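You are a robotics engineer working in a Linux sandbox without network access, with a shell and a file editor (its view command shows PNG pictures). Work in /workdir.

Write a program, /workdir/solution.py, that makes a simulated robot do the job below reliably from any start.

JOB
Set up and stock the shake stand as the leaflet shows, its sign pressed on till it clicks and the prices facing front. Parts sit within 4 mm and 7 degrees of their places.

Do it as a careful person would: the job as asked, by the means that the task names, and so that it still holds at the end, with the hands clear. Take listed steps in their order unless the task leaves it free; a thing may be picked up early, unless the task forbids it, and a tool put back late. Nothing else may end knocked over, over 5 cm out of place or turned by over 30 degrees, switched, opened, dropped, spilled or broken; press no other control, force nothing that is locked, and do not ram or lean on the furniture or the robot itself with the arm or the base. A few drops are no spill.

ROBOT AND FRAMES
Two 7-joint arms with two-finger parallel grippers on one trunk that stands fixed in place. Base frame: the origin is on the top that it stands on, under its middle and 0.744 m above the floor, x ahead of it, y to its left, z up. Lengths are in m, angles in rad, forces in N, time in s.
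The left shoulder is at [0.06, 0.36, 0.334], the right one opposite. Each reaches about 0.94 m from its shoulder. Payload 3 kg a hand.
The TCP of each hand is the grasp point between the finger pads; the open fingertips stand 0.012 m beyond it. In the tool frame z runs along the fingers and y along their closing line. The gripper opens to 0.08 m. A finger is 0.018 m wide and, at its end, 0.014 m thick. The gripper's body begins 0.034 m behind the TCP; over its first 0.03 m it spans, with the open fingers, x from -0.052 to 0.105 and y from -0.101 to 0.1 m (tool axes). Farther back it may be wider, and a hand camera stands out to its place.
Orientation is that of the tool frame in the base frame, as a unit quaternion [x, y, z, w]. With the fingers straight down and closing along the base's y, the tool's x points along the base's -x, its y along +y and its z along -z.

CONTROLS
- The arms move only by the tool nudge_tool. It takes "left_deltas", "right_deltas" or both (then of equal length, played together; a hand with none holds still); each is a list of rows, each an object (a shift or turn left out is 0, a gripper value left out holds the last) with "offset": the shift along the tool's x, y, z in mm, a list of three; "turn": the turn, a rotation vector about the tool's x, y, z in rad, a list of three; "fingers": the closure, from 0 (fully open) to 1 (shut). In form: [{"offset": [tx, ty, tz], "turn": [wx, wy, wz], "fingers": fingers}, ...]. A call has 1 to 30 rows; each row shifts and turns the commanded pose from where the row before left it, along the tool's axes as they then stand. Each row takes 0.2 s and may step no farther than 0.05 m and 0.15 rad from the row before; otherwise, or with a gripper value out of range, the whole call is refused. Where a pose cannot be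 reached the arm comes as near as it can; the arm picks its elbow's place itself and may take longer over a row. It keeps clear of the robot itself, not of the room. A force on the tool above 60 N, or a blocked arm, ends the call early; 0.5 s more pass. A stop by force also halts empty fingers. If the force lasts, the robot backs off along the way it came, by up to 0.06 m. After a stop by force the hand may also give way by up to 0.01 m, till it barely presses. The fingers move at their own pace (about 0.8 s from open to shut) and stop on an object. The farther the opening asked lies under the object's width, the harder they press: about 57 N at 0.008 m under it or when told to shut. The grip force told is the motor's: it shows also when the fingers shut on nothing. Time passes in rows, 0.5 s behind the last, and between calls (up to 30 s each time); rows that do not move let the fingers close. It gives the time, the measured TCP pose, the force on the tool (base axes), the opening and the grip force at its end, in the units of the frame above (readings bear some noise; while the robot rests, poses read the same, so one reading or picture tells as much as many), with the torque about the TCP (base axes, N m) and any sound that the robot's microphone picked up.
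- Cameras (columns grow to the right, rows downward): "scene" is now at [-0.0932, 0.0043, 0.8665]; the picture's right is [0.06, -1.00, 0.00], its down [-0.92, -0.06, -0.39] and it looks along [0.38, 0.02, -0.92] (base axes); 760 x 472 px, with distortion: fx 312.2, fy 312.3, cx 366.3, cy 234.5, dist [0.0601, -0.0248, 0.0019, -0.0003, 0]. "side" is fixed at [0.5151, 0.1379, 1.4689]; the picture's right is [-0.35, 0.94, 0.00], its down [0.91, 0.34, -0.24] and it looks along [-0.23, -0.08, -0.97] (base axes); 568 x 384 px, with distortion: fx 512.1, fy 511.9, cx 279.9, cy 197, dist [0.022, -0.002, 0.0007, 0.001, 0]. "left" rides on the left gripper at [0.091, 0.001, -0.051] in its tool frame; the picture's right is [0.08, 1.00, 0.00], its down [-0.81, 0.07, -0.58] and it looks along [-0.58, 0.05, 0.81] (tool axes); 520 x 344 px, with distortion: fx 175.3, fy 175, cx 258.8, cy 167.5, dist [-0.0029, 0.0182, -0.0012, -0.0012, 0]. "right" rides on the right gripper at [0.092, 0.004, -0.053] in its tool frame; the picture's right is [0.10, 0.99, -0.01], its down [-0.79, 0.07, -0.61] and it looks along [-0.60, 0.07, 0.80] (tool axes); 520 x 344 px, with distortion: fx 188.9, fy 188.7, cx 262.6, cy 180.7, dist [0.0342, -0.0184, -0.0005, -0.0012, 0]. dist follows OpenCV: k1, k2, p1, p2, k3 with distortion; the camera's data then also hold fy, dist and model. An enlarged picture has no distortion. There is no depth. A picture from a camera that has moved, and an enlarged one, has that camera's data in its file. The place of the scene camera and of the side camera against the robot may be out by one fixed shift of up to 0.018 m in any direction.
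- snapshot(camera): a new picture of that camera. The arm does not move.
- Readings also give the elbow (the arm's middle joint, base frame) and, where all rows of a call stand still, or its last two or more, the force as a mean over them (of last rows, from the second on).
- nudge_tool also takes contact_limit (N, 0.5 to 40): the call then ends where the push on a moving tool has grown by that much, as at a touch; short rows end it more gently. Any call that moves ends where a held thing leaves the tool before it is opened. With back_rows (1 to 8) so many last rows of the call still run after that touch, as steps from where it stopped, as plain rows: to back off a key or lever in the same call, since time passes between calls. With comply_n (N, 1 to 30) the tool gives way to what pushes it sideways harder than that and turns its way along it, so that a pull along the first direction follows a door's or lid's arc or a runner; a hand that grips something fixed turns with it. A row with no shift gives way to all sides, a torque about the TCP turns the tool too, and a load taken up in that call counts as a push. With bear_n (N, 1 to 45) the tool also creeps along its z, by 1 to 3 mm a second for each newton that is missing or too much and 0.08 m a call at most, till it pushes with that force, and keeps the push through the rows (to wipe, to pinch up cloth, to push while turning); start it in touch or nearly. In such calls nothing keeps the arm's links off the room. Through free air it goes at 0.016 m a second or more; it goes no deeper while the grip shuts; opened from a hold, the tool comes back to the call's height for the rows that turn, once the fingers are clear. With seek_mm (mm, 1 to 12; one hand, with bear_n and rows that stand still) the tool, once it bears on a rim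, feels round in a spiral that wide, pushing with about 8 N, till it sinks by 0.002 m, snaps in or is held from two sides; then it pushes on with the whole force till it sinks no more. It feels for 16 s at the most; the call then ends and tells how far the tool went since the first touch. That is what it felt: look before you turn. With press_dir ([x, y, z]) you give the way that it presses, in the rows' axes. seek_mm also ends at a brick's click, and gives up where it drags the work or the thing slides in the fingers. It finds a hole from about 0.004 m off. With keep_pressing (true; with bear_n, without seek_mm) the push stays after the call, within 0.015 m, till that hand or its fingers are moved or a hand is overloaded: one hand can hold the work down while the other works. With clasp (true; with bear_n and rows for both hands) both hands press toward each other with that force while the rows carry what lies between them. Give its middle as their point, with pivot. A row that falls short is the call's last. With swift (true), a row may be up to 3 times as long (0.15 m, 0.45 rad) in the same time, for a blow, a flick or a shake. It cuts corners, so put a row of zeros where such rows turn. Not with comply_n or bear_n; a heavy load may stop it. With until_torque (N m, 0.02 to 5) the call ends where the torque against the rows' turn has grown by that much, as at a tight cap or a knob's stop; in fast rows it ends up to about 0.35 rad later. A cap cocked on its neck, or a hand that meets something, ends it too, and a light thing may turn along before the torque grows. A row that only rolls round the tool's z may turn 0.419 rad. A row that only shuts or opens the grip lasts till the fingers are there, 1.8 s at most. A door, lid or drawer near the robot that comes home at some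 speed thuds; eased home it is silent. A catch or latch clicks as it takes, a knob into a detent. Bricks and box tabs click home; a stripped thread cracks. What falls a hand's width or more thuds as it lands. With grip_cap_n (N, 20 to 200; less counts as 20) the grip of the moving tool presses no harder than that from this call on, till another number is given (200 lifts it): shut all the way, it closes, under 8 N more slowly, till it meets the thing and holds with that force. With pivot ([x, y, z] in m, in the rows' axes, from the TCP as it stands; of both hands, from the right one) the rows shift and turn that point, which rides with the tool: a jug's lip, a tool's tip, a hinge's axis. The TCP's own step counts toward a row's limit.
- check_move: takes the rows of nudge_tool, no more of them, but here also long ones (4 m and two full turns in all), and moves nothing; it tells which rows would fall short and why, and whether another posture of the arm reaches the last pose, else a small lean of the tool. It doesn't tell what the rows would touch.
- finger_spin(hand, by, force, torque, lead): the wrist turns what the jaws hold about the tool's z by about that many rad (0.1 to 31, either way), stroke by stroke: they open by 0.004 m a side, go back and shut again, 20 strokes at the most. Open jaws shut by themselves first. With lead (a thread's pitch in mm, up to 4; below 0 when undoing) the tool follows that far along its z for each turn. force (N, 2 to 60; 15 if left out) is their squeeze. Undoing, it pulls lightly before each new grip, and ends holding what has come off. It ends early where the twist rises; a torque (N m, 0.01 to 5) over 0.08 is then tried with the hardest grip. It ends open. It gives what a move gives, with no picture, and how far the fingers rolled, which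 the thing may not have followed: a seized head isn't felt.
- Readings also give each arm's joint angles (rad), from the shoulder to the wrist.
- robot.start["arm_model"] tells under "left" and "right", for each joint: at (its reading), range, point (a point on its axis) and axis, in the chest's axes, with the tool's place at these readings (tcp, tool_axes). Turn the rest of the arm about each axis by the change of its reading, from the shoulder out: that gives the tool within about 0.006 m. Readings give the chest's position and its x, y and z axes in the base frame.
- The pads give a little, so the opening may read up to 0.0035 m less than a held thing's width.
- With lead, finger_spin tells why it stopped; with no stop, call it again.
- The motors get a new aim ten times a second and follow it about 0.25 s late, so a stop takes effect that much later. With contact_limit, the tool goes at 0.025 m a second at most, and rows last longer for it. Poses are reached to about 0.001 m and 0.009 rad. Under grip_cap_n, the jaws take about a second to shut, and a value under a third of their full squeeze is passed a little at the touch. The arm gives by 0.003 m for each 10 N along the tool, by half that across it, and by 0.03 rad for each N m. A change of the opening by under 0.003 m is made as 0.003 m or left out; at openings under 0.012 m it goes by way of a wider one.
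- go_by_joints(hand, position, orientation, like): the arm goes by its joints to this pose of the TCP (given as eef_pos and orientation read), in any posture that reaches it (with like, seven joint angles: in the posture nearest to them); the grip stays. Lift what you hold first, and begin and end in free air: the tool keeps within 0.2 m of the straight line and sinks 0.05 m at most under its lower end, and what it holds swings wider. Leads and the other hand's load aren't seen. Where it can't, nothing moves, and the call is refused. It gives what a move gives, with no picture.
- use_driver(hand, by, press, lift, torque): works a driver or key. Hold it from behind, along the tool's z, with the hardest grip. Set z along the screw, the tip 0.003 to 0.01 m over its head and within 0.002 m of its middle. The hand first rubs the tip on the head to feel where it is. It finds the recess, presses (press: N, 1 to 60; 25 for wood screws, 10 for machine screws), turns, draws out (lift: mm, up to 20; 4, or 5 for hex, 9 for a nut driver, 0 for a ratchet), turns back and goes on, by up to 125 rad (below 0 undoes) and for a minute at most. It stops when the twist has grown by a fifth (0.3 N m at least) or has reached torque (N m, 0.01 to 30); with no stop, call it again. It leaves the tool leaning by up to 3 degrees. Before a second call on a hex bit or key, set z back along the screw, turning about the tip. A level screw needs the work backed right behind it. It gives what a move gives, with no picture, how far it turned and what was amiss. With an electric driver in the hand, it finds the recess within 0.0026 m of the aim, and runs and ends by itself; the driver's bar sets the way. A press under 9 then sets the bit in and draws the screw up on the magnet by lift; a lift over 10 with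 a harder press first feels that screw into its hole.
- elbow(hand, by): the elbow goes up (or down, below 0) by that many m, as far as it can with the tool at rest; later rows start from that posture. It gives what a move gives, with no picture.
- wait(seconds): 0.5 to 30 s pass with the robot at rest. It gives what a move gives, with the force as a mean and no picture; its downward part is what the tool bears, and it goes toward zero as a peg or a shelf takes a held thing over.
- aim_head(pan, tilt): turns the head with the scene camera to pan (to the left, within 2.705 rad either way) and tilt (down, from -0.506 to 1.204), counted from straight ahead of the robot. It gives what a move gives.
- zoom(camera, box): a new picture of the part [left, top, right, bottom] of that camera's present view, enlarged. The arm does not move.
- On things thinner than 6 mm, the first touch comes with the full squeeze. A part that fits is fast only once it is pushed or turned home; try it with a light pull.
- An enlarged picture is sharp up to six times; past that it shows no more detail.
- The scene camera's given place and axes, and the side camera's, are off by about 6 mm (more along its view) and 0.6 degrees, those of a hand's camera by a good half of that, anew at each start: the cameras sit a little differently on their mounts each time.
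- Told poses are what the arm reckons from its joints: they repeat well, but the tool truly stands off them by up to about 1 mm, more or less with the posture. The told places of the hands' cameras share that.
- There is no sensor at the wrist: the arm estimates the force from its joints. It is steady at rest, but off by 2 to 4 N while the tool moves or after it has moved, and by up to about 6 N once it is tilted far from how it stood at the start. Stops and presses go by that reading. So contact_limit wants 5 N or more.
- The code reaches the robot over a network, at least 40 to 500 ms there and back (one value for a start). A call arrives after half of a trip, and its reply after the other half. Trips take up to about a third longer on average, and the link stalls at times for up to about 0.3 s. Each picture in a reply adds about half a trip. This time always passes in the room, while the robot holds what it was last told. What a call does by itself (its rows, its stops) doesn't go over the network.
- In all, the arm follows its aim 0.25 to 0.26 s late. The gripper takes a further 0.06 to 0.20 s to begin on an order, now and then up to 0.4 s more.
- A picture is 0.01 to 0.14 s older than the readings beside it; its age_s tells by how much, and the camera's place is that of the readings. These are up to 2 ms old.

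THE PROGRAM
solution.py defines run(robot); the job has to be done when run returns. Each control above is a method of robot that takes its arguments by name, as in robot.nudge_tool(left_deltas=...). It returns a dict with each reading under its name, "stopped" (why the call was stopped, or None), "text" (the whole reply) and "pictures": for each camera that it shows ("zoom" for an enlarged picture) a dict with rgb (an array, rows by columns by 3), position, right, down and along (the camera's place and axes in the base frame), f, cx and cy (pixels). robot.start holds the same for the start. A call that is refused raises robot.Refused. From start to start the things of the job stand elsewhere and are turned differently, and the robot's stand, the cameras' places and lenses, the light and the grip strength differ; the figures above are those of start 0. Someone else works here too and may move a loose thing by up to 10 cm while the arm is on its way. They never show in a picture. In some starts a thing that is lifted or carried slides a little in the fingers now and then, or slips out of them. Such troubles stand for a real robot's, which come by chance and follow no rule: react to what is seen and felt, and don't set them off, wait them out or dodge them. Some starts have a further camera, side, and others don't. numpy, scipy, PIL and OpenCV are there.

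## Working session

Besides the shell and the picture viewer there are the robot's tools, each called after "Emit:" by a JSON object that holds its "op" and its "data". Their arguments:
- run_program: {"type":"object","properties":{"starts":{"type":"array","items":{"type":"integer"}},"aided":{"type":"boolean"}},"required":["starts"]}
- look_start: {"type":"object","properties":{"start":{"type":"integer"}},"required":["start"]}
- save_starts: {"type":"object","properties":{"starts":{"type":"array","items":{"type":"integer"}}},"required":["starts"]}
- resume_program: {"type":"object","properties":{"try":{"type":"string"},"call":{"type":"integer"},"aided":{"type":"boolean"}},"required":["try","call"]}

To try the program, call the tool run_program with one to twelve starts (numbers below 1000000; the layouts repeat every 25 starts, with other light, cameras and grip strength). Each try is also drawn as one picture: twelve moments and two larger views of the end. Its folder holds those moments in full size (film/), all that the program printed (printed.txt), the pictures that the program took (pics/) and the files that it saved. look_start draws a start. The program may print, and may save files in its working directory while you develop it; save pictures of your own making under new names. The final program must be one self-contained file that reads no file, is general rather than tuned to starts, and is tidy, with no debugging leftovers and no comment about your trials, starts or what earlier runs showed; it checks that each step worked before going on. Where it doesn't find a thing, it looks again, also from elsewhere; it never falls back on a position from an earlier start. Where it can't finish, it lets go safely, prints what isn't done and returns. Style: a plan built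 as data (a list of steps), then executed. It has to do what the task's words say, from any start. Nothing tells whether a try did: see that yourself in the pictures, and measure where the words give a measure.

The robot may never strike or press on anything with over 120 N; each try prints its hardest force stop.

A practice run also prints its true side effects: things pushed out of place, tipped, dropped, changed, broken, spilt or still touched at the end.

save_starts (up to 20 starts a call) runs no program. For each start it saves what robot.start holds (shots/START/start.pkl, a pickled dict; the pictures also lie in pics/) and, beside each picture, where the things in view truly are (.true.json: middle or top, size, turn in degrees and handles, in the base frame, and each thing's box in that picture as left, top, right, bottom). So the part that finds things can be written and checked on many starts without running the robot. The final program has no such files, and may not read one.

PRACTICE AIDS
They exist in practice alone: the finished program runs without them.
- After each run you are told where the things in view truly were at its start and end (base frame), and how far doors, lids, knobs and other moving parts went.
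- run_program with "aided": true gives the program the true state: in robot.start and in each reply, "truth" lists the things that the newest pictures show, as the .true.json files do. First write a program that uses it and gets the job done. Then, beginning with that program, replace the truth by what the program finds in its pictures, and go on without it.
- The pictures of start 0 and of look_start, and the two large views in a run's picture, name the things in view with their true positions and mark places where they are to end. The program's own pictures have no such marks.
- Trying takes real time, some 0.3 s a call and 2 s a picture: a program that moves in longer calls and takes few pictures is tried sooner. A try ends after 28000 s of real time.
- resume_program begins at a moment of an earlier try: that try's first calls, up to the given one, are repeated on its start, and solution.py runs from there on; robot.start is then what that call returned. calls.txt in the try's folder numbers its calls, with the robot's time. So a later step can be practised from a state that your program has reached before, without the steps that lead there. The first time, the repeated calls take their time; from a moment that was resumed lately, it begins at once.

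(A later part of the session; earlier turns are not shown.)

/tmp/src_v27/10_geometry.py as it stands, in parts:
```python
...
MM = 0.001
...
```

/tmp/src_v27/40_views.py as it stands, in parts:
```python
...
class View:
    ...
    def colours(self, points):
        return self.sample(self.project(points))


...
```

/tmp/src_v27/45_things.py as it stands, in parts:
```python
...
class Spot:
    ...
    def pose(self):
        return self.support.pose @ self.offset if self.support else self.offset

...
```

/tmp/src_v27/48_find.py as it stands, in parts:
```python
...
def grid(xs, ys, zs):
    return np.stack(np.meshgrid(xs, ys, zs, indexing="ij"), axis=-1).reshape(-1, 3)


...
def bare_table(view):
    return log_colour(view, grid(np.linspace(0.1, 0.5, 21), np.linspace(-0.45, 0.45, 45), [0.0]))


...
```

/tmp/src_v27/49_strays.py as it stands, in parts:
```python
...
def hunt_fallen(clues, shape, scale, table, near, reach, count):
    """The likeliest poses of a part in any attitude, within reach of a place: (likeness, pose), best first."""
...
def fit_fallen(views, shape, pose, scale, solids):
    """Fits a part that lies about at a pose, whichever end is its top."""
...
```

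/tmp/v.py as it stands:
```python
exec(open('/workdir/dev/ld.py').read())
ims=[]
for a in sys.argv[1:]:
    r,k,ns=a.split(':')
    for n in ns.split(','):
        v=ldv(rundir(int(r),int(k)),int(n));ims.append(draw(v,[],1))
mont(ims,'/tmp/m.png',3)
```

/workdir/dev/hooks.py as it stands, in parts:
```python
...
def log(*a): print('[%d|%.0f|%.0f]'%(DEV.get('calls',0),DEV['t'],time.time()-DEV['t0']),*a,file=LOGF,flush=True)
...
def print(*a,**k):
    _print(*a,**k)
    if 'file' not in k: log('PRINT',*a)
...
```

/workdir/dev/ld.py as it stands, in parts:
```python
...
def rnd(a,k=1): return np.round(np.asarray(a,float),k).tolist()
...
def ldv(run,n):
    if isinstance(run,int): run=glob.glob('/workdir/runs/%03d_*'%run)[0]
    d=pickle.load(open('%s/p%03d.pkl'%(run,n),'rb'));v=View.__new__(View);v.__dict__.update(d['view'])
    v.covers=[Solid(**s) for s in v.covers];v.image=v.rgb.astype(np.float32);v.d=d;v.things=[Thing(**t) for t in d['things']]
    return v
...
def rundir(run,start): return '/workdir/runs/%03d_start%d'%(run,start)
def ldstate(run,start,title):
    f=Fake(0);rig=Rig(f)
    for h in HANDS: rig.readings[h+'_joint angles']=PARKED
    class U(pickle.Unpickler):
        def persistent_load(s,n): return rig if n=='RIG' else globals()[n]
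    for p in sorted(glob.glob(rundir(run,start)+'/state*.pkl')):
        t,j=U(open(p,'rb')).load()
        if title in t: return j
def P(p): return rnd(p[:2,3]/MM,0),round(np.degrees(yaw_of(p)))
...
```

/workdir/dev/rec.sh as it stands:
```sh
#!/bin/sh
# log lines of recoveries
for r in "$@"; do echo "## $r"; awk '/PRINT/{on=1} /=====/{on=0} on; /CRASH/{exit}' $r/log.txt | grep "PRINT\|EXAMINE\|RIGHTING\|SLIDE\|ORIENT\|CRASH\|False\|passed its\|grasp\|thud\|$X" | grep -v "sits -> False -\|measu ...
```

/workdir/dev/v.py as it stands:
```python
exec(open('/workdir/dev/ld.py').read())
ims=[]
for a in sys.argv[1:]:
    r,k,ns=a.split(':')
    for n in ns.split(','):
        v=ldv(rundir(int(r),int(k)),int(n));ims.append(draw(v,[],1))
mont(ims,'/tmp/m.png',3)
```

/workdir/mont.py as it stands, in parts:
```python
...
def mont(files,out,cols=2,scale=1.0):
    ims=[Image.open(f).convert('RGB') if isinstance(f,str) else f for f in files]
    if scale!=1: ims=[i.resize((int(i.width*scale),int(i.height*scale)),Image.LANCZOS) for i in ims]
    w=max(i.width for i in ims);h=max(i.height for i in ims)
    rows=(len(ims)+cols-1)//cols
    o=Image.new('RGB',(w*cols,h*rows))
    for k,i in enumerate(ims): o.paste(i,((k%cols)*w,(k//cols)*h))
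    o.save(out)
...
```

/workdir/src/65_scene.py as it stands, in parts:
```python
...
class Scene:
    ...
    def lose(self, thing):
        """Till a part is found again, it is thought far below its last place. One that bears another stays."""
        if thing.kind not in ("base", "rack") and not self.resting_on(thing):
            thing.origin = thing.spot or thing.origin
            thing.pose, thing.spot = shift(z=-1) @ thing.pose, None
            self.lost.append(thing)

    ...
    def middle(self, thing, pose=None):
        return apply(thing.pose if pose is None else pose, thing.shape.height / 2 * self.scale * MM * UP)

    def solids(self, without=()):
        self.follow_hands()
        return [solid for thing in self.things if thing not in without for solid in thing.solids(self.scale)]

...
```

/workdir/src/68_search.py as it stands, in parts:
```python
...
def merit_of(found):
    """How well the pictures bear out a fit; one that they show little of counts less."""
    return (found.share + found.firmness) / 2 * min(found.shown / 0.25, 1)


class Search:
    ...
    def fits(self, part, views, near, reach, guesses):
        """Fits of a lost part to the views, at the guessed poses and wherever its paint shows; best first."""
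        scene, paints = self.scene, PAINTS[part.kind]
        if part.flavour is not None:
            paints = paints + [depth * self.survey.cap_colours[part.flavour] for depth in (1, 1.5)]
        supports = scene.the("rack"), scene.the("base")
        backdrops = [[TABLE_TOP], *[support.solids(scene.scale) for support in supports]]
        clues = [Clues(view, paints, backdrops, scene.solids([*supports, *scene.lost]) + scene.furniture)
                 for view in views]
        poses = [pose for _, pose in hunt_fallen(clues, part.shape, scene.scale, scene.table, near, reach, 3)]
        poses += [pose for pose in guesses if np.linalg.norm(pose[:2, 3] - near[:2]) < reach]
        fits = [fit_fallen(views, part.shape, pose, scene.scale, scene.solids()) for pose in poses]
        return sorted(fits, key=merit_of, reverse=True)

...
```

```bash
cd /workdir && for s in 302 305 306 324 319; do X=zzz W=150 dev/rec.sh runs/036_start$s | awk '/##/{print} /dropped ticket/{on=1} on' | head -42; done
```

```text
## runs/036_start302
480 P: dropped ticket
516 EXAMINE False ticket [398,417,-890] [-0.38,0.02,0.93]   TRUE [-331.1,33.1,836] yaw -15.5 tilt 90
528 EXAMINE True ticket [379,419,10] [0.03,1,-0.03] askew  TRUE [0.6,0,-0.3] yaw 0.0 tilt 90
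528 RIGHTING ticket left w46 at[0,17,35] tilt17->up [390,503,-4] c3.4
536 grasp -> 0.0444 0.0457 54.0
538 P: the ticket cannot be set down as it is held
601 EXAMINE True ticket [379,419,10] [0.02,1,0.03] askew  TRUE [-0.3,0.2,-0.1] yaw -0.7 tilt 90
601 RIGHTING ticket left w46 at[0,18,30] tilt33->up [389,503,-4] c3.5
610 grasp -> 0.0444 0.0457 54.6
641 orient -> ORIENT True ([390,502,37],-55) TRUE [-1.3,-0.3,-0.7] yaw 0.6 tilt 180
641 RIGHTING ticket left w46 at[-0,-17,6] tilt70->flat(T) [279,-40,-6] c1.8
651 grasp -> 0.0448 0.0457 53.5
653 P: the ticket cannot be set down as it is held
676 P: there is no place to set the ticket down
845 ! nudge_tool  thud
850 P: put in the left ticket; put in the right ticket; check the stand; take the hands clear.
850 PRINT VERDICT worst 60.3 front right bottle [2.3,1.6,0.6] 0 0 left ticket [58.8,0.6,0.3] 0 0 right ticket [-60.3,0.6,0.3] 0 0
## runs/036_start305
493 P: dropped ticket
529 EXAMINE True ticket [455,98,16] [-0.03,1,0.01] askew  TRUE [-0.1,1.4,-0.3] yaw -0.4 tilt 90
529 RIGHTING ticket left w42 at[0,18,33] tilt25->up [442,185,3] c1.8
540 grasp -> 0.0409 0.0425 65.4
570 orient -> ORIENT True ([441,185,42],-70) TRUE [0.1,-1.2,-0.9] yaw -0.2 tilt 180
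570 RIGHTING ticket right w42 at[-0,18,9] tilt65->flat(T) [260,159,1] c2.1
582 P: the fingers did not get the ticket
621 EXAMINE True ticket [441,185,22] [0,0,1]  home TRUE [0.3,0.6,0.6] yaw -0.3 tilt 180
627 orient -> ORIENT True ([441,185,41],-70) TRUE [0.1,-0.7,-0.9] yaw 0.2 tilt 180
627 RIGHTING ticket left w42 at[-0,18,2] tilt60->flat(T) [260,159,1] c2.4
635 grasp -> 0.0412 0.0425 64.8
637 P: the ticket cannot be set down as it is held
696 EXAMINE True ticket [437,182,22] [-0,0,1] askew  TRUE [0.9,-0.5,0.8] yaw 0.4 tilt 180
696 RIGHTING ticket left w4 at[-1,0,31] tilt15->up [437,183,3] c1.1
702 grasp -> 0.0038 0.0037 65.2
726 orient -> ORIENT True ([438,183,42],112) TRUE [0.2,0.2,-0.7] yaw -0.8 tilt 180
726 RIGHTING ticket left w42 at[-0,18,9] tilt65->flat(T) [280,99,1] c2.0
734 grasp -> 0.0412 0.0425 64.9
736 P: the ticket cannot be set down as it is held
793 EXAMINE True ticket [440,184,22] [0,0.01,1] askew  TRUE [-0.6,1,0.8] yaw 0.3 tilt 180
793 RIGHTING ticket left w4 at[-0,0,31] tilt1->up [440,184,3] c0.4
799 grasp -> 0.0038 0.0037 64.8
821 orient -> ORIENT True ([441,184,42],111) TRUE [-0.5,0.1,-0.7] yaw -1.0 tilt 180
821 RIGHTING ticket left w42 at[0,18,4] tilt40->flat(T) [260,159,1] c3.2
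829 grasp -> 0.0412 0.0425 64.5
831 P: the ticket cannot be set down as it is held
895 EXAMINE True ticket [443,186,22] [0,0.02,1] askew  TRUE [-0.3,0.5,0.7] yaw 0.4 tilt 180
895 RIGHTING ticket left w4 at[-0,0,31] tilt1->up [442,186,3] c0.5
901 grasp -> 0.0038 0.0037 65.3
914 P: the ticket slipped out of the fingers
954 EXAMINE True ticket [433,171,15] [-0.04,1,-0.05] askew  TRUE [0.2,2.3,0.2] yaw 0.4 tilt 90
954 RIGHTING ticket left w42 at[0,18,20] tilt38->up(T) [280,100,-3] c3.7
963 P: the fingers did not get the ticket
1001 EXAMINE True ticket [448,197,15] [0.01,1,0.02] askew  TRUE [0.1,1.6,0.3] yaw -0.5 tilt 90
1001 RIGHTING ticket left w42 at[-0,18,32] tilt49->up [443,186,3] c2.2
1012 grasp -> 0.0409 0.0425 64.5
1035 orient -> ORIENT True ([443,185,42],110) TRUE [0.3,0.8,-0.7] yaw 0.2 tilt 180
1035 RIGHTING ticket left w42 at[0,18,4] tilt40->flat(T) [280,119,1] c2.4
1044 grasp -> 0.0412 0.0425 64.5
1046 P: the ticket cannot be set down as it is held
1105 EXAMINE True ticket [445,186,22] [-0,0.01,1] askew  TRUE [-0.1,0.9,0.5] yaw 0.5 tilt 180
## runs/036_start306
446 P: dropped ticket
483 EXAMINE False ticket [270,414,-886] [-0.15,0.26,0.95]   TRUE [-175.5,180.9,864.2] yaw -2.2 tilt 90
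508 EXAMINE True ticket [292,353,11] [-0.02,1,-0] askew  TRUE [0.8,0.7,-0.8] yaw -0.2 tilt 90
508 RIGHTING ticket left w47 at[0,17,30] tilt20->up [366,394,-3] c4.8
515 grasp -> 0.0462 0.0472 25.0
517 P: the ticket cannot be set down as it is held
591 EXAMINE True ticket [282,-38,-8] [-0.03,1,0.02] askew  TRUE [-0.6,1.7,1.6] yaw -0.1 tilt 90
591 RIGHTING ticket left w47 at[-0,18,36] tilt49->up [435,510,-3] c2.1
598 grasp -> 0.0462 0.0472 25.0
628 orient -> ORIENT False ([434,512,-3],61) TRUE [-0,-1,0.3] yaw -0.1 tilt 1
637 grasp -> 0.0471 0.0472 25.0
665 P: dropped ticket
700 EXAMINE True ticket [435,512,13] [0,1,-0.04] askew  TRUE [0.9,-1.5,-0.6] yaw -0.1 tilt 90
700 RIGHTING ticket left w47 at[0,18,31] tilt27->up [435,510,-3] c1.4
708 grasp -> 0.0462 0.0472 24.8
733 orient -> ORIENT True ([434,510,40],60) TRUE [-0.2,0.1,-0.2] yaw -0.3 tilt 180
733 RIGHTING ticket left w4 at[-14,0,10] tilt45->end [445,529,21] c1.6
741 grasp -> 0.004 0.0041 25.1
752 P: the ticket cannot be set down as it is held
815 EXAMINE True ticket [435,511,20] [0,-0.01,-1] askew  TRUE [-0.7,1.3,0.8] yaw -0.6 tilt 180
815 RIGHTING ticket left w4 at[-14,0,10] tilt45->end [446,529,21] c2.1
822 grasp -> 0.004 0.0041 25.6
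854 EXAMINE True ticket [436,511,21] [1,0,0.01] askew  TRUE [0.7,0.1,-0.9] yaw 3.5 tilt 90
854 RIGHTING ticket left w4 at[14,0,34] tilt45->up [435,510,-3] c1.3
861 grasp -> 0.004 0.0041 25.1
883 orient -> ORIENT True ([436,511,40],59) TRUE [-0.6,0.7,-0.1] yaw 1.0 tilt 180
883 RIGHTING ticket left w4 at[-14,0,10] tilt45->end [446,529,21] c3.3
890 grasp -> 0.004 0.0041 24.9
922 EXAMINE True ticket [435,510,21] [-1,-0,0] askew  TRUE [-0.7,0.9,0.2] yaw 1.6 tilt 90
922 RIGHTING ticket left w4 at[-14,0,35] tilt60->up [435,510,-3] c1.4
929 grasp -> 0.004 0.0041 24.7
953 orient -> ORIENT False ([436,511,-3],-120) TRUE [0.3,0.7,0.2] yaw -0.3 tilt 0
962 grasp -> 0.0471 0.0472 25.0
1015 PRINT The stand is set up and stocked.
1015 PRINT VERDICT worst 2.6
## runs/036_start324
525 P: dropped ticket
560 EXAMINE True ticket [352,412,33] [0.75,0.66,0] askew  TRUE [0.6,0.5,-0.2] yaw -0.0 tilt 90
560 RIGHTING ticket left w42 at[17,18,21] tilt24->end [396,395,26] c1.6
568 grasp -> 0.0411 0.0420 39.4
580 P: the ticket cannot be set down as it is held
644 EXAMINE True ticket [353,412,32] [0.74,0.68,0.01] askew  TRUE [1,0.3,-0.7] yaw -0.2 tilt 90
644 RIGHTING ticket left w42 at[17,18,21] tilt22->end [396,396,26] c1.9
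652 grasp -> 0.0411 0.0420 39.0
686 EXAMINE True ticket [402,415,25] [1,0.03,0.01] askew  TRUE [2,0.2,-0.5] yaw -42.4 tilt 90
686 RIGHTING ticket left w4 at[15,0,32] tilt30->up(T) [540,240,-3] c0.6
693 grasp -> 0.0041 0.0040 39.0
718 orient -> ORIENT False ([539,239,-3],89) TRUE [0.3,0.1,1.2] yaw 0.8 tilt 0
724 grasp -> 0.0461 0.0460 39.1
744 grasp -> 0.0452 0.0460 39.2
780 P: dropped ticket
813 EXAMINE True ticket [446,535,-1] [0.06,-1,0.04] askew  TRUE [-0.1,-0.6,-0.5] yaw -0.7 tilt 90
813 RIGHTING ticket left w46 at[0,-18,29] tilt23->up [402,416,3] c2.1
822 grasp -> 0.0447 0.0460 39.0
854 orient -> ORIENT False ([402,416,3],-105) TRUE [0.3,-0,1.3] yaw -0.8 tilt 0
861 grasp -> 0.0461 0.0460 39.2
899 PRINT The stand is set up and stocked.
899 PRINT VERDICT worst 1.7
## runs/036_start319
528 P: dropped ticket
563 EXAMINE False ticket [300,416,-910] [0.16,-0.03,0.99]   TRUE [200.4,-23.9,905.8] yaw -5.4 tilt 0
576 EXAMINE True ticket [305,460,29] [-1,-0.01,-0.01] askew  TRUE [-0.1,0.1,0.5] yaw 17.7 tilt 90
576 RIGHTING ticket left w4 at[-3,0,30] tilt31->up(T) [520,300,-10] c2.0
585 grasp -> 0.0065 0.0038 43.4
618 sink -> False left [-0.1,0.6,13.3] open 0.0065 F [0.6,2,2.2]
621 sink -> False left [0.3,-0.2,13.2] open 0.0065 F [0.7,2.3,2.7]
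624 sink -> False left [0.3,0.4,13.2] open 0.0065 F [0.7,2.8,2.8]
627 sink -> False left [-0.7,0.2,13.1] open 0.0065 F [0.9,3.5,1.7]
630 sink -> False left [0.1,-1,13.2] open 0.0065 F [1,1.2,1.8]
633 sink -> False left [0.7,0.7,13.4] open 0.0065 F [0.4,2.8,2.8]
636 sink -> False left [-0.6,-0.5,13.1] open 0.0065 F [1.7,3.1,2.1]
639 sink -> False left [-0.4,0.7,13.2] open 0.0065 F [1.4,2.4,2.1]
642 sink -> False left [0.1,-0.1,13.1] open 0.0065 F [1.7,2.6,1.9]
650 P: the ticket cannot be set down as it is held
711 sink -> False left [0.5,0.8,23.1] open 0.0065 F [0.6,1.3,1]
714 sink -> False left [-0.7,-0.4,23.2] open 0.0065 F [0.5,1.6,1.3]
717 sink -> False left [0.9,1.1,23.1] open 0.0065 F [1.2,2.2,2.3]
720 sink -> False left [-0.2,-0.1,24.4] open 0.0065 F [-0.7,1.3,-0.9]
723 sink -> False left [-0.3,0.2,21.6] open 0.0065 F [-1,0.9,-0.3]
726 sink -> False left [-0,-0.6,24.1] open 0.0065 F [-0.8,2.3,0.9]
729 sink -> False left [0.8,1,24.2] open 0.0065 F [0.2,2.4,1.1]
732 sink -> False left [-0.7,-0.7,21.8] open 0.0065 F [-0.9,2.2,2]
735 sink -> False left [0,1.2,21.7] open 0.0065 F [0.6,2,1.9]
751 sink -> False left [0.4,0.2,24.3] open 0.0065 F [0.1,2.9,1.8]
754 sink -> False left [-0.4,-0.9,24.4] open 0.0065 F [0.1,2,1.2]
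757 sink -> False left [0.7,1.5,24.5] open 0.0065 F [0.4,3.6,0.3]
760 sink -> False left [-0.1,0.2,25.7] open 0.0065 F [0.7,2.2,1.4]
763 sink -> False left [-0.1,0.5,23.1] open 0.0065 F [0.1,2.4,1.3]
766 sink -> False left [-0,-0,25.5] open 0.0065 F [-0.8,0.9,1.9]
769 sink -> False left [0.6,1.1,25.4] open 0.0065 F [1.2,1.3,2.4]
772 sink -> False left [-0.7,-0.2,23.1] open 0.0065 F [-0.2,2.3,1.4]
775 sink -> False left [0.3,1.2,23.1] open 0.0065 F [0.7,1.1,1.3]
777 P: there is no place to set the ticket down
823 sink -> False left [-0.2,-0.1,24.7] open 0.0065 F [-0.1,2,2.7]
826 sink -> False left [0,-0.7,24.7] open 0.0065 F [-2.1,2.4,1.2]
829 sink -> False left [0.6,1.6,24.5] open 0.0065 F [-0.4,2,1.6]
832 sink -> False left [-0.2,0.1,26.2] open 0.0065 F [0,2.9,1.1]
835 sink -> False left [0.2,0.2,23.5] open 0.0065 F [0.6,2.9,1.7]
838 sink -> False left [0.1,-0.5,25.7] open 0.0065 F [-2.5,4,2.1]
841 sink -> False left [0.6,1.5,25.6] open 0.0065 F [0.7,2.7,2.3]
```

```bash
cd /workdir && for r in runs/0[12]*_* runs/03[0-4]_*; do grep -H -m3 "slipped\|left the tool" $r/printed.txt 2>/dev/null | sed 's/\/printed.txt//; s/the commanded.*//; s/runs\///' | cut -c1-130; done | head -30; python dev/v.py 36:319:$(grep -A6 "^\[576|" runs/036_start319/log.txt | grep -o "ticket \[[0-9, ]*\]" | head -2 | tr -d 'a-z[] ' | tr '\n' ',' | sed 's/,$//'); grep "^\[\(57[6-9]\|58.\|59.\|60.\|61[0-8]\)|" runs/036_start319/log.txt | cut -c1-200 | head -20
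```

```text
028_start127:put in the right divider: the divider slipped out of the fingers
030_start17:put in the left ticket: the ticket slipped out of the fingers
031_start33:put in the back left bottle: the bottle slipped out of the fingers
031_start33:put in the left ticket: the left arm was stopped: stopped (left hand): the held thing left the tool; 
031_start33:put in the left ticket: the ticket slipped out of the fingers
031_start42:see that the hands can get at the base: the bottle slipped out of the fingers
034_start19:put in the back middle bottle: the bottle slipped out of the fingers
034_start21:put in the right divider: the divider slipped out of the fingers
034_start54:put in the middle ticket: the ticket slipped out of the fingers
034_start59:press the sign on till it clicks: the left arm was stopped: stopped (left hand): the held thing left the tool; 
[576|1130|1504] fits -> ticket [131, 133, 135] ['0.89 [305.0, 460.0, 29.0] t91', '0.77 [305.0, 459.0, 29.0] t96', '0.47 [292.0, 398.0, 10.0] t91']
[576|1130|1504] examine -> EXAMINE True ticket [305.0, 460.0, 29.0] [-1.0, -0.01, -0.01] askew  TRUE [-0.1, 0.1, 0.5] yaw 17.7 tilt 90
[576|1130|1532] bring RIGHTING ticket left w4 at[-3.0, 0.0, 30.0] tilt31->up(T) [520.0, 300.0, -10.0] c2.0
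[582|1170|1557]   measure ticket [136] True 1.00/1.00 moved [0.2, 0.0, -0.2] [0.3, -0.0, -0.1] TRUE [-0.3, 0.1, 0.7] yaw 14.3 tilt 90
[585|1181|1567] grasp -> 0.0065 0.0038 43.4
[592|1195|1587] measure_hold HOLD
[603|1221|1626]    ! nudge_tool stopped in row 4 (left hand): touch None
[604|1222|1628] measure_hold HOLD
[617|1248|1668]    ! nudge_tool stopped in row 4 (left hand): touch None
[618|1249|1670]    ! nudge_tool stopped in row 2 (left hand): touch None
[618|1249|1670] sink -> False left [-0.1, 0.6, 13.3] open 0.0065 F [0.6, 2.0, 2.2]
```

```bash
cd /workdir && grep -m12 "fits -> ticket\|EXAMINE.*ticket" runs/036_start310/log.txt | cut -c1-170;  grep -m12 "fits -> ticket\|EXAMINE.*ticket" runs/036_start314/log.txt | cut -c1-170; python dev/v.py 36:319:131,133,135,136,137,138
```

```text
[639|1234|1742] fits -> ticket [138, 139, 140, 141] ['0.74 [399.0, 139.0, 31.0] t91', '0.65 [292.0, 410.0, 49.0] t85', '0.64 [165.0, 294.0, 20.0] t14']
[651|1259|1773] fits -> ticket [145, 147, 149] ['0.52 [405.0, 147.0, 27.0] t91', '0.50 [401.0, 168.0, 25.0] t47', '0.49 [404.0, 144.0, 26.0] t91']
[651|1259|1773] examine -> EXAMINE False ticket [207.0, 373.0, -908.0] [0.29, 0.01, 0.96]   TRUE [316.1, 64.5, 849.3] yaw 2.4 tilt 90
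[663|1280|1803] fits -> ticket [151, 153, 155] ['0.57 [225.0, 344.0, 16.0] t89', '0.37 [337.0, 403.0, 53.0] t7', '0.34 [288.0, 428.0, 12.0] t2']
[663|1280|1803] examine -> EXAMINE False ticket [207.0, 373.0, -908.0] [0.29, 0.01, 0.96]   TRUE [316.1, 64.5, 849.3] yaw 2.4 tilt 90
[678|1302|1843] fits -> ticket [157, 159, 161] ['0.46 [133.0, 255.0, 141.0] t26', '0.37 [169.0, 296.0, 21.0] t90', '0.30 [147.0, 297.0, 119.0] t94']
[678|1302|1843] examine -> EXAMINE False ticket [207.0, 373.0, -908.0] [0.29, 0.01, 0.96]   TRUE [316.1, 64.5, 849.3] yaw 2.4 tilt 90
[692|1323|1880] fits -> ticket [163, 165, 167] ['0.47 [180.0, 357.0, 88.0] t42', '0.45 [163.0, 296.0, 13.0] t13', '0.45 [179.0, 354.0, 84.0] t43']
[692|1323|1880] examine -> EXAMINE False ticket [207.0, 373.0, -908.0] [0.29, 0.01, 0.96]   TRUE [316.1, 64.5, 849.3] yaw 2.4 tilt 90
[707|1354|1932] fits -> ticket [138, 139, 140, 141, 168, 169, 170, 171] ['0.69 [402.0, 141.0, 19.0] t95', '0.63 [300.0, 433.0, 12.0] t12', '0.58 [302.0, 374.0, 61.0] t6']
[719|1386|1991] fits -> ticket [173, 175, 177] ['0.57 [384.0, 143.0, 27.0] t36', '0.45 [402.0, 144.0, 20.0] t2', '0.42 [386.0, 165.0, 28.0] t35']
[719|1386|1991] examine -> EXAMINE False ticket [207.0, 373.0, -908.0] [0.29, 0.01, 0.96]   TRUE [316.1, 64.5, 849.3] yaw 2.4 tilt 90
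[522|1135|1470] fits -> ticket [112, 113, 114, 115] ['0.81 [202.0, 253.0, 21.0] t12', '0.74 [267.0, 299.0, 23.0] t177', '0.70 [267.0, 330.0, 45.0] t163']
[534|1158|1504] fits -> ticket [119, 121, 123] ['0.54 [237.0, 196.0, 84.0] t113', '0.52 [214.0, 195.0, 95.0] t65', '0.50 [233.0, 196.0, 83.0] t36']
[534|1158|1504] examine -> EXAMINE False ticket [209.0, 239.0, -898.0] [-0.28, -0.29, 0.91]   TRUE [-300.9, -176.6, 828.6] yaw 44.5 tilt 90
[546|1183|1536] fits -> ticket [125, 127, 129] ['0.41 [206.0, 246.0, 27.0] t89', '0.36 [205.0, 260.0, 31.0] t15', '0.35 [258.0, 310.0, 32.0] t11']
[546|1183|1536] examine -> EXAMINE False ticket [209.0, 239.0, -898.0] [-0.28, -0.29, 0.91]   TRUE [-300.9, -176.6, 828.6] yaw 44.5 tilt 90
[558|1209|1577] fits -> ticket [131, 133, 135] ['0.52 [227.0, -78.0, 26.0] t65', '0.49 [258.0, -58.0, 36.0] t88', '0.46 [252.0, -71.0, 24.0] t86']
[558|1209|1577] examine -> EXAMINE False ticket [209.0, 239.0, -898.0] [-0.28, -0.29, 0.91]   TRUE [-300.9, -176.6, 828.6] yaw 44.5 tilt 90
[573|1242|1633] fits -> ticket [112, 113, 114, 115, 136, 137, 138, 139] ['0.69 [267.0, 316.0, 16.0] t100', '0.63 [203.0, 255.0, 18.0] t90', '0.62 [267.0, 353.0, 20.0] t10
[586|1275|1665] fits -> ticket [141, 143, 145] ['0.48 [307.0, 306.0, 42.0] t90', '0.44 [307.0, 328.0, 42.0] t90', '0.43 [307.0, 314.0, 42.0] t90']
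[586|1275|1665] examine -> EXAMINE False ticket [209.0, 239.0, -898.0] [-0.28, -0.29, 0.91]   TRUE [-300.9, -176.6, 828.6] yaw 44.5 tilt 90
[598|1298|1699] fits -> ticket [147, 149, 151] ['0.51 [234.0, 196.0, 78.0] t151', '0.50 [212.0, 196.0, 91.0] t30', '0.43 [239.0, 197.0, 82.0] t59']
[598|1298|1699] examine -> EXAMINE False ticket [209.0, 239.0, -898.0] [-0.28, -0.29, 0.91]   TRUE [-300.9, -176.6, 828.6] yaw 44.5 tilt 90
```

View /tmp/m.png

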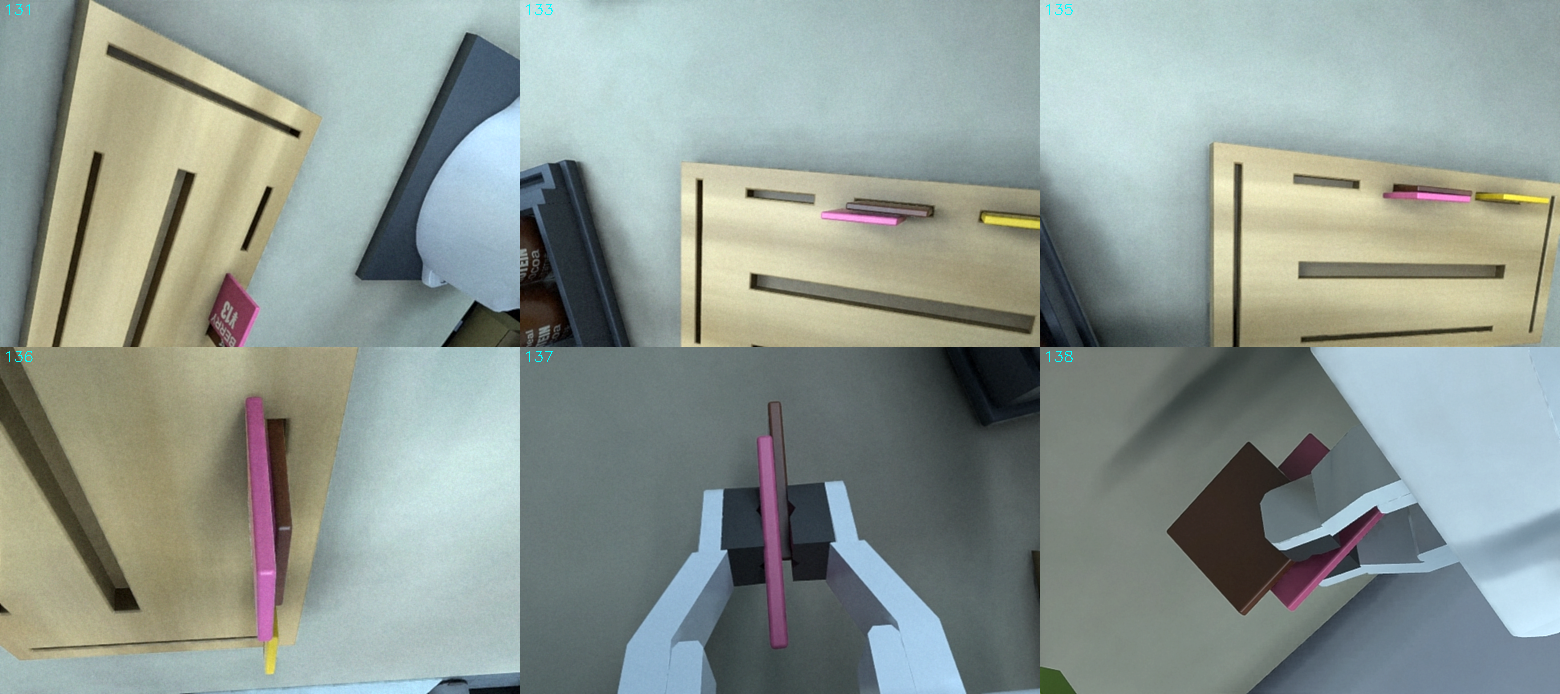

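```bash
cd /workdir && python dev/v.py 36:310:140,141,170 36:314:114,115,139
```

```text
(no output)
```

View /tmp/m.png

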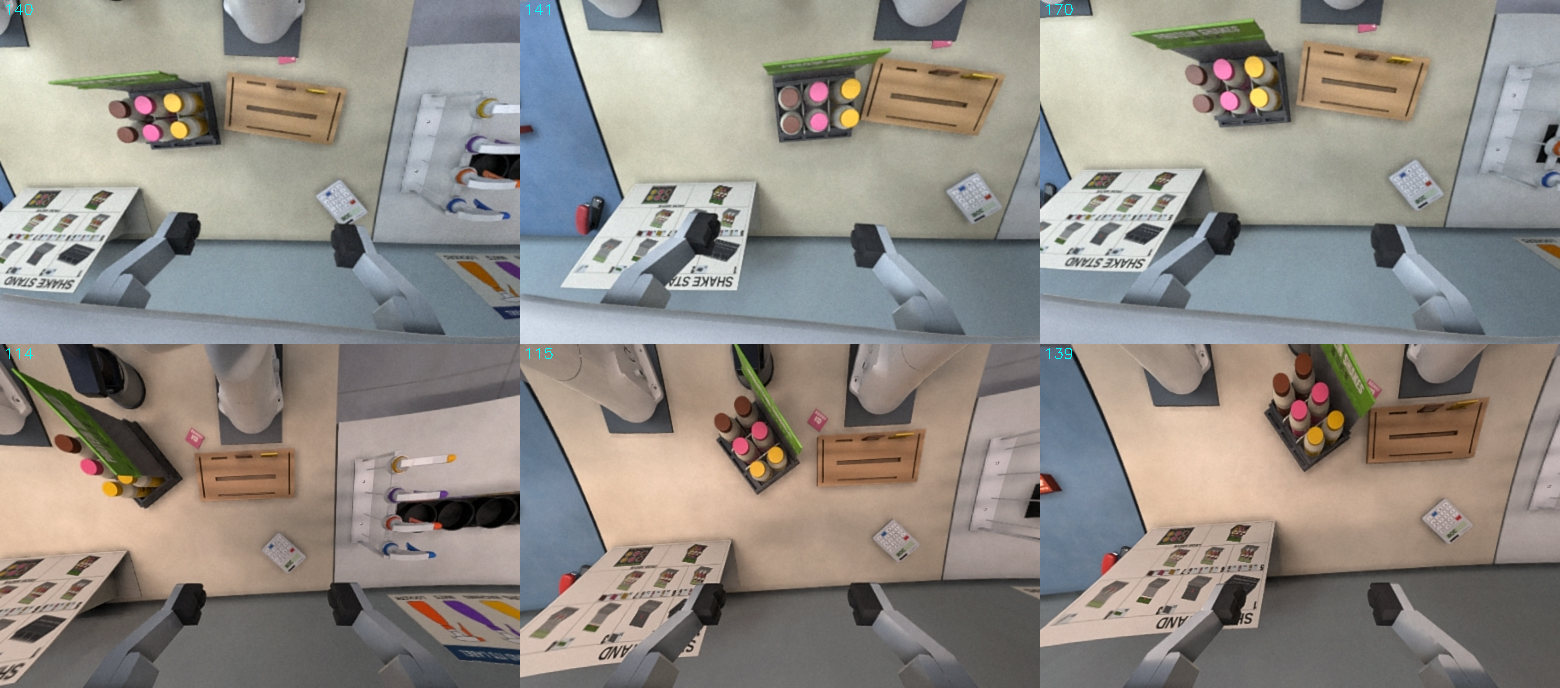

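```bash
cd /workdir && cat > dev/t44.py <<'E'
exec(open('/workdir/dev/ld.py').read())
R=rundir(36,314);job=ldstate(36,314,'middle ticket');sc=job.scene;S=job.search
V=[ldv(R,n) for n in(112,113,114,115)]
part=[t for t,u in zip(sc.things,V[0].things) if u.pose[2,3]<-.5][0];sc.lose(part)
C=[];_C=Clues
def Clues(*a): C.append(_C(*a));return C[-1]
f=S.fits(part,V,np.array([.209,.239,0]),.35,[])
print([(round(merit_of(x),2),P(x.pose)) for x in f],part.flavour,{k:rnd(c,2) for k,c in job.survey.cap_colours.items()})
ims=[]
for c in C[2:]:
    ims+=[Image.fromarray(c.view.rgb),Image.fromarray(np.uint8(np.clip(c.paint*127+128,0,255))).convert('RGB')]
    p=np.array([[.138,.18,-.002]])+grid([-.01,0,.01],[-.01,0,.01],[0]);print(rnd(np.log(c.view.colours(p).mean(0)+8)-bare_table(c.view),2))
mont(ims,'/tmp/m.png',2)
E
OMP_NUM_THREADS=1 python dev/t44.py; grep -n "def pixels_showing" -A16 src/48_find.py; grep -n "def trunk_solids" -B12 -A14 src/30_solids.py
```

```text
[(np.float64(0.76), ([267.0, 309.0], -88)), (np.float64(0.67), ([266.0, 342.0], -90)), (np.float64(0.58), ([160.0, 346.0], 92))] 1 {0: [-0.33, -0.72, -0.9], 1: [0.33, -0.45, 0.02], 2: [0.17, 0.01, -1.8]}
[0.05, -0.24, -0.06]
[-0.1, -0.42, -0.22]
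26:def pixels_showing(view, solids, above=0.0):
27-    """Which pixels show those parts of the solids that are above a height."""
28-    columns, rows = view.size // 4
29-    rays = view.rays(grid(np.arange(rows), np.arange(columns), [0])[:, 1::-1] * 4 + 1.5)
30-    rays /= np.maximum(-rays[:, 2:], 0.05)
31-    shown = Obstacles(solids).hide(view.eye, view.eye + rays * (view.eye[2] - above))
32-    return cv2.resize(np.float32(shown).reshape(rows, columns), view.size.tolist()) > 0.5
33-
34-
35-def tones(view, solids=()):
36-    """How dark, pale, warm and green each pixel is against the table; zero where the solids or the robot show."""
37-    red, green, blue = np.moveaxis(np.log(cv2.GaussianBlur(view.image, (0, 0), 0.8) + 8) - bare_table(view), 2, 0)
38-    layers = np.dstack([np.clip(-(red + green + blue) / 2.1, 0, 1), np.clip(blue / 0.25, -1, 1),
39-                        np.clip((red - np.minimum(green, blue)) / 0.35, -0.2, 1),
40-                        np.clip((green - np.maximum(red, blue)) / 0.15, 0, 1)])
41-    hidden = pixels_showing(view, view.covers, 0.12) | pixels_showing(view, solids)
42-    return np.float32(layers * ~hidden[..., None])
114-    gap = opening / 2 / MM
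115-    return [box(xs, (side * (gap + near), side * (gap + far)), zs) for side in (-1, 1)
116-            for xs, near, far, zs in (((-9, 9), 0, 15, (-6, 12)), ((-10, 10), 8, 21, (-14, -6)),
117-                                      ((-11, 11), 12, 27, (-34, -14)))]
118-
119-
120-def feet_solids(arms):
121-    foot = (drum(75, (0, 45)), drum(60, (0, 260)),
122-            box((-155, -10), (-95, 95), (0, 45)), box((-140, 0), (-65, 65), (0, 140)))
123-    return [solid.placed(shift(*arm.shoulder[:2])) for arm in arms for solid in foot]
124-
125-
126:def trunk_solids(arms):
127-    """The head, its pole and the feet of the arms."""
128-    lean = shift(z=0.1) @ turn(y=-0.23)
129-    return [drum(60, (0, 60)), box((-130, 62), (-25, 25), (50, 112)), drum(25, (0, 850)).placed(lean),
130-            drum(170, (740, 1400)).placed(shift(-0.14)), *feet_solids(arms)]
```

View /tmp/m.png

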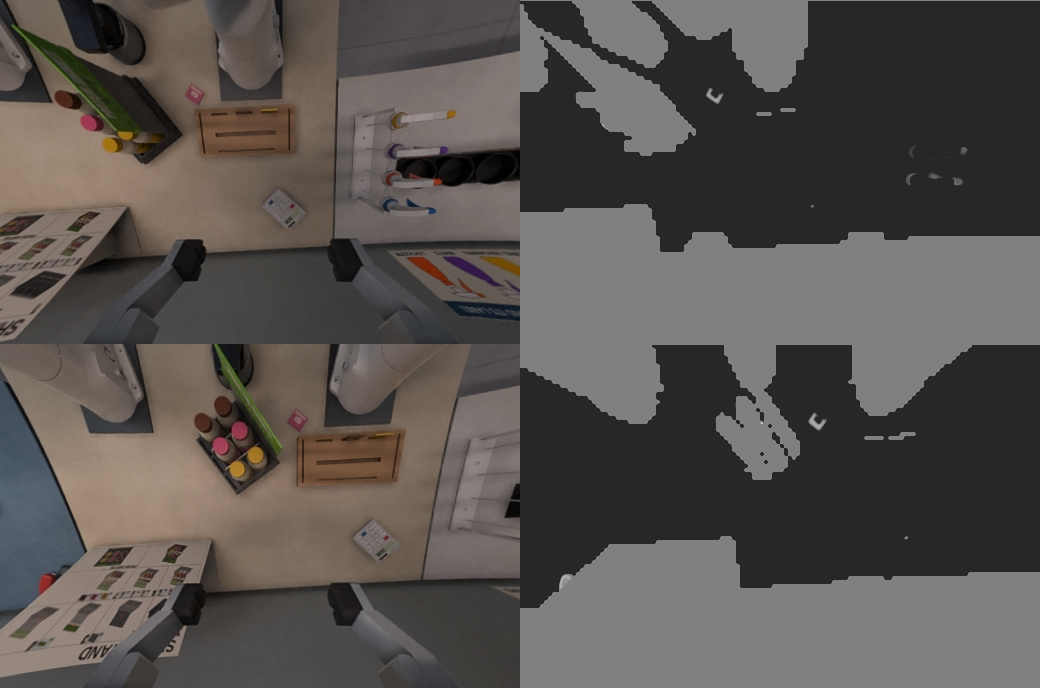

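```bash
cd /workdir && sed -i 's/for depth in (1, 1.5)\]/for depth in (0.55, 1, 1.5)]/' src/68_search.py && OMP_NUM_THREADS=1 python dev/t44.py | head -1; head -c 1500 dev/t39.py; echo; echo ---; head -c 1300 dev/t38.py; sed -n 85,113p src/30_solids.py
```

```text
[(np.float64(0.78), ([270.0, 309.0], -102)), (np.float64(0.73), ([267.0, 299.0], 1)), (np.float64(0.68), ([160.0, 330.0], -85))] 1 {0: [-0.33, -0.72, -0.9], 1: [0.33, -0.45, 0.02], 2: [0.17, 0.01, -1.8]}
exec(open('/workdir/dev/drops.py').read())
D=with_truth(drops());out=[]
for i,d in enumerate(D):
    V=[ldv(d['run'],n) for n in d['views']];v=V[0];k=int(d['run'].split('start')[1])
    job=ldstate(33,k,'stand the back');sc=job.scene;sc.things=v.things;sc.lost=[]
    L=eval([l for l in open(d['run']+'/log.txt') if 'name_flavours' in l][0].split('->')[1].replace(') (','),('));job.survey.cap_colours={f:np.array(c) for f,_,c in L}
    if not d['true']: continue
    part=Thing(d['kind'],shift(*d['at']),flavour=d['flavour']);sc.things.append(part);part.origin=Spot(shift(z=-1));sc.lose(part)
    S=Search(job.survey);F=S.fits(part,V,np.array(d['true'][0])+[.02,.02,0],0.12,[])
    print(i,k,d['kind'],d['true'][2],['%.2f(%.2f) e%.0f'%(merit_of(f),f.shown,np.linalg.norm(S.middle(part,f.pose)-d['true'][0])/MM) for f in F],flush=True)
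    if F and np.linalg.norm(S.middle(part,F[0].pose)-d['true'][0])<0.006: out.append((i,k,d['kind'],d['views'][0],F[0].pose))
pickle.dump(out,open('/workdir/dev/fallen.pkl','wb'))

---
exec(open('/workdir/dev/drops.py').read())
import re
def rgb(L,a,b): g=L-(a-b)/3;return np.array([g+a,g,g-b])
PAINTS={'sign':[rgb(-.3,-.3,.75)],'divider':[rgb(.35,-.05,-.03)],'bottle':[rgb(.3,-.05,-.03)],'ticket':[]}
ims=[]
for run,k,kind,true in((34,19,'bottle',[0.173,-0.087,0.014]),(34,21,'divider',[0.239,-0.181,0.049]),(34,59,'sign',[0.479,0.382,-0.005]),(31,42,'bottle',None),(31,33,'ticket',None)):
    r=rundir(run,k);txt=open(r+'/log.txt').read();n=int(re.findall(r'measure %s \[(\d+)'%kind,txt.split('left the tool')[0])[-1])
    v0=ldv(r,n);part=min([t for t in v0.things if t.kind==kind],key=lambda t:np.linalg.norm(v0.project((t.pose@shift(z=.03))[:3,3])-v0.size/2))
    V=[v for v in (ldv(r,m) for m in range(n+1,n+8)) if v.lens.any()][:4];v=V[0];s=v.d['scale']
    things=[t for t in v.things if gap_between(t.pose,part.pose)[0]>0.005 or t.kind!=kind]
    L=eval([l for l in txt.split('\n') if 'name_flavours' in l][0].split('->')[1].replace(') (','),('));caps={f:np.array(c) for f,_,c in L}
    paints=PAINTS[kind]+([caps[part.flavour]] if part.flavour is not None else [])
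    sol=lambda f:[x for t in things if f(t.kind) for x in t.solids(s)]
    sc=ldstate(run,k,'stand the back').scene
    C=[Clues(x,paints,[[box((140,600),(-420,550),(-50,10))],sol(lambda k:k=='rack'),sol(lambda        return (leave > enter).any(axis=1)


def ball_grid(xs, ys, zs, radius):
    return [(x, y, z, radius) for x in xs for y in ys for z in zs]


# Balls (x, y, z, radius) in the tool frame: the gripper's body, the block on it and its camera.
HAND_BALLS = MM * np.array(
    ball_grid([0], np.linspace(-83, 83, 9), [-53, -71, -90], 20)
    + ball_grid([-14, 14], np.linspace(-96, 96, 13), [-39], 5)
    + ball_grid([-48], [-12, 0, 12], [-49, -63, -77], 5) + ball_grid([-34], [-9, 9], [-52], 7)
    + [(92, 0, -66, 22), (66, 0, -78, 10), (45, 0, -86, 12)], float)

FINGER_SWEEP = MM * np.array(ball_grid([0], np.linspace(-45, 45, 7), [0], 12)
                             + ball_grid([0], np.linspace(-55, 55, 7), [-22], 12), float)

HAND_SOLIDS = [box((-20, 20), (-102, 102), (-106, -34)), box((-52, -28), (-16, 16), (-81, -45))]
CAMERA_SOLIDS = [box((74, 110), (-18, 18), (-84, -48)), box((20, 80), (-7, 7), (-98, -66))]


def finger_balls(opening):
    finger = np.array(ball_grid([-7, 0, 7], [2, 12], [10, 3, -4], 2)
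                      + ball_grid([-5, 5], [17], [-14], 5) + ball_grid([-4, 4], [19], [-27], 7), float) * MM
    finger[:, 1] += opening / 2
    return np.concatenate([finger, finger * [1, -1, 1, 1]])


def finger_solids(opening):
```

```bash
cd /workdir && cat >> dev/t44.py <<'E'
H=hunt_fallen(C[:4],part.shape,sc.scale,sc.table,np.array([.209,.239,0]),.35,10)
for s,p in H:
    f=fit_fallen(V,part.shape,p,sc.scale,sc.solids());print(round(s,2),rnd(sc.middle(part,p)/MM,0),rnd(p[2,:3],1),'fit %.2f %.2f %.2f'%(f.share,f.firmness,f.shown),rnd(sc.middle(part,f.pose)/MM,0))
ims=[]
for c in C[:4]: ims+=[Image.fromarray(np.uint8(np.clip(c.paint*127+128,0,255))).convert('RGB')]
mont(ims+[Image.fromarray(c.view.rgb) for c in C[:2]],'/tmp/m.png',3)
E
OMP_NUM_THREADS=1 python dev/t44.py | tail -n +4
```

```text
0.56 [268.0, 330.0, 38.0] [-0.3, 0.1, 0.9] fit 0.79 0.77 0.43 [268.0, 329.0, 38.0]
0.55 [167.0, 337.0, 26.0] [-0.3, -0.3, -0.9] fit 0.72 0.65 0.41 [166.0, 336.0, 27.0]
0.55 [268.0, 277.0, 33.0] [0.0, 0.1, 1.0] fit 0.74 0.72 0.33 [268.0, 278.0, 33.0]
0.53 [270.0, 300.0, 65.0] [1.0, -0.1, -0.0] fit 0.58 0.53 0.47 [270.0, 300.0, 66.0]
0.52 [138.0, 179.0, -3.0] [-0.1, 1.0, -0.0] fit 1.00 1.00 0.30 [136.0, 179.0, -6.0]
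0.5 [309.0, 303.0, 81.0] [-0.1, 0.0, -1.0] fit 0.96 0.87 0.46 [311.0, 303.0, 81.0]
0.46 [316.0, 260.0, 89.0] [-0.0, -0.0, 1.0] fit 0.86 0.72 0.47 [313.0, 258.0, 90.0]
0.44 [184.0, 401.0, 26.0] [-0.9, -0.2, 0.3] fit 0.79 0.65 0.27 [193.0, 402.0, 25.0]
0.44 [193.0, 382.0, 60.0] [-0.3, -0.2, -0.9] fit 0.80 0.76 0.46 [205.0, 385.0, 57.0]
0.44 [311.0, 350.0, 26.0] [-0.0, -0.1, -1.0] fit 1.00 1.00 0.29 [311.0, 350.0, 27.0]
```

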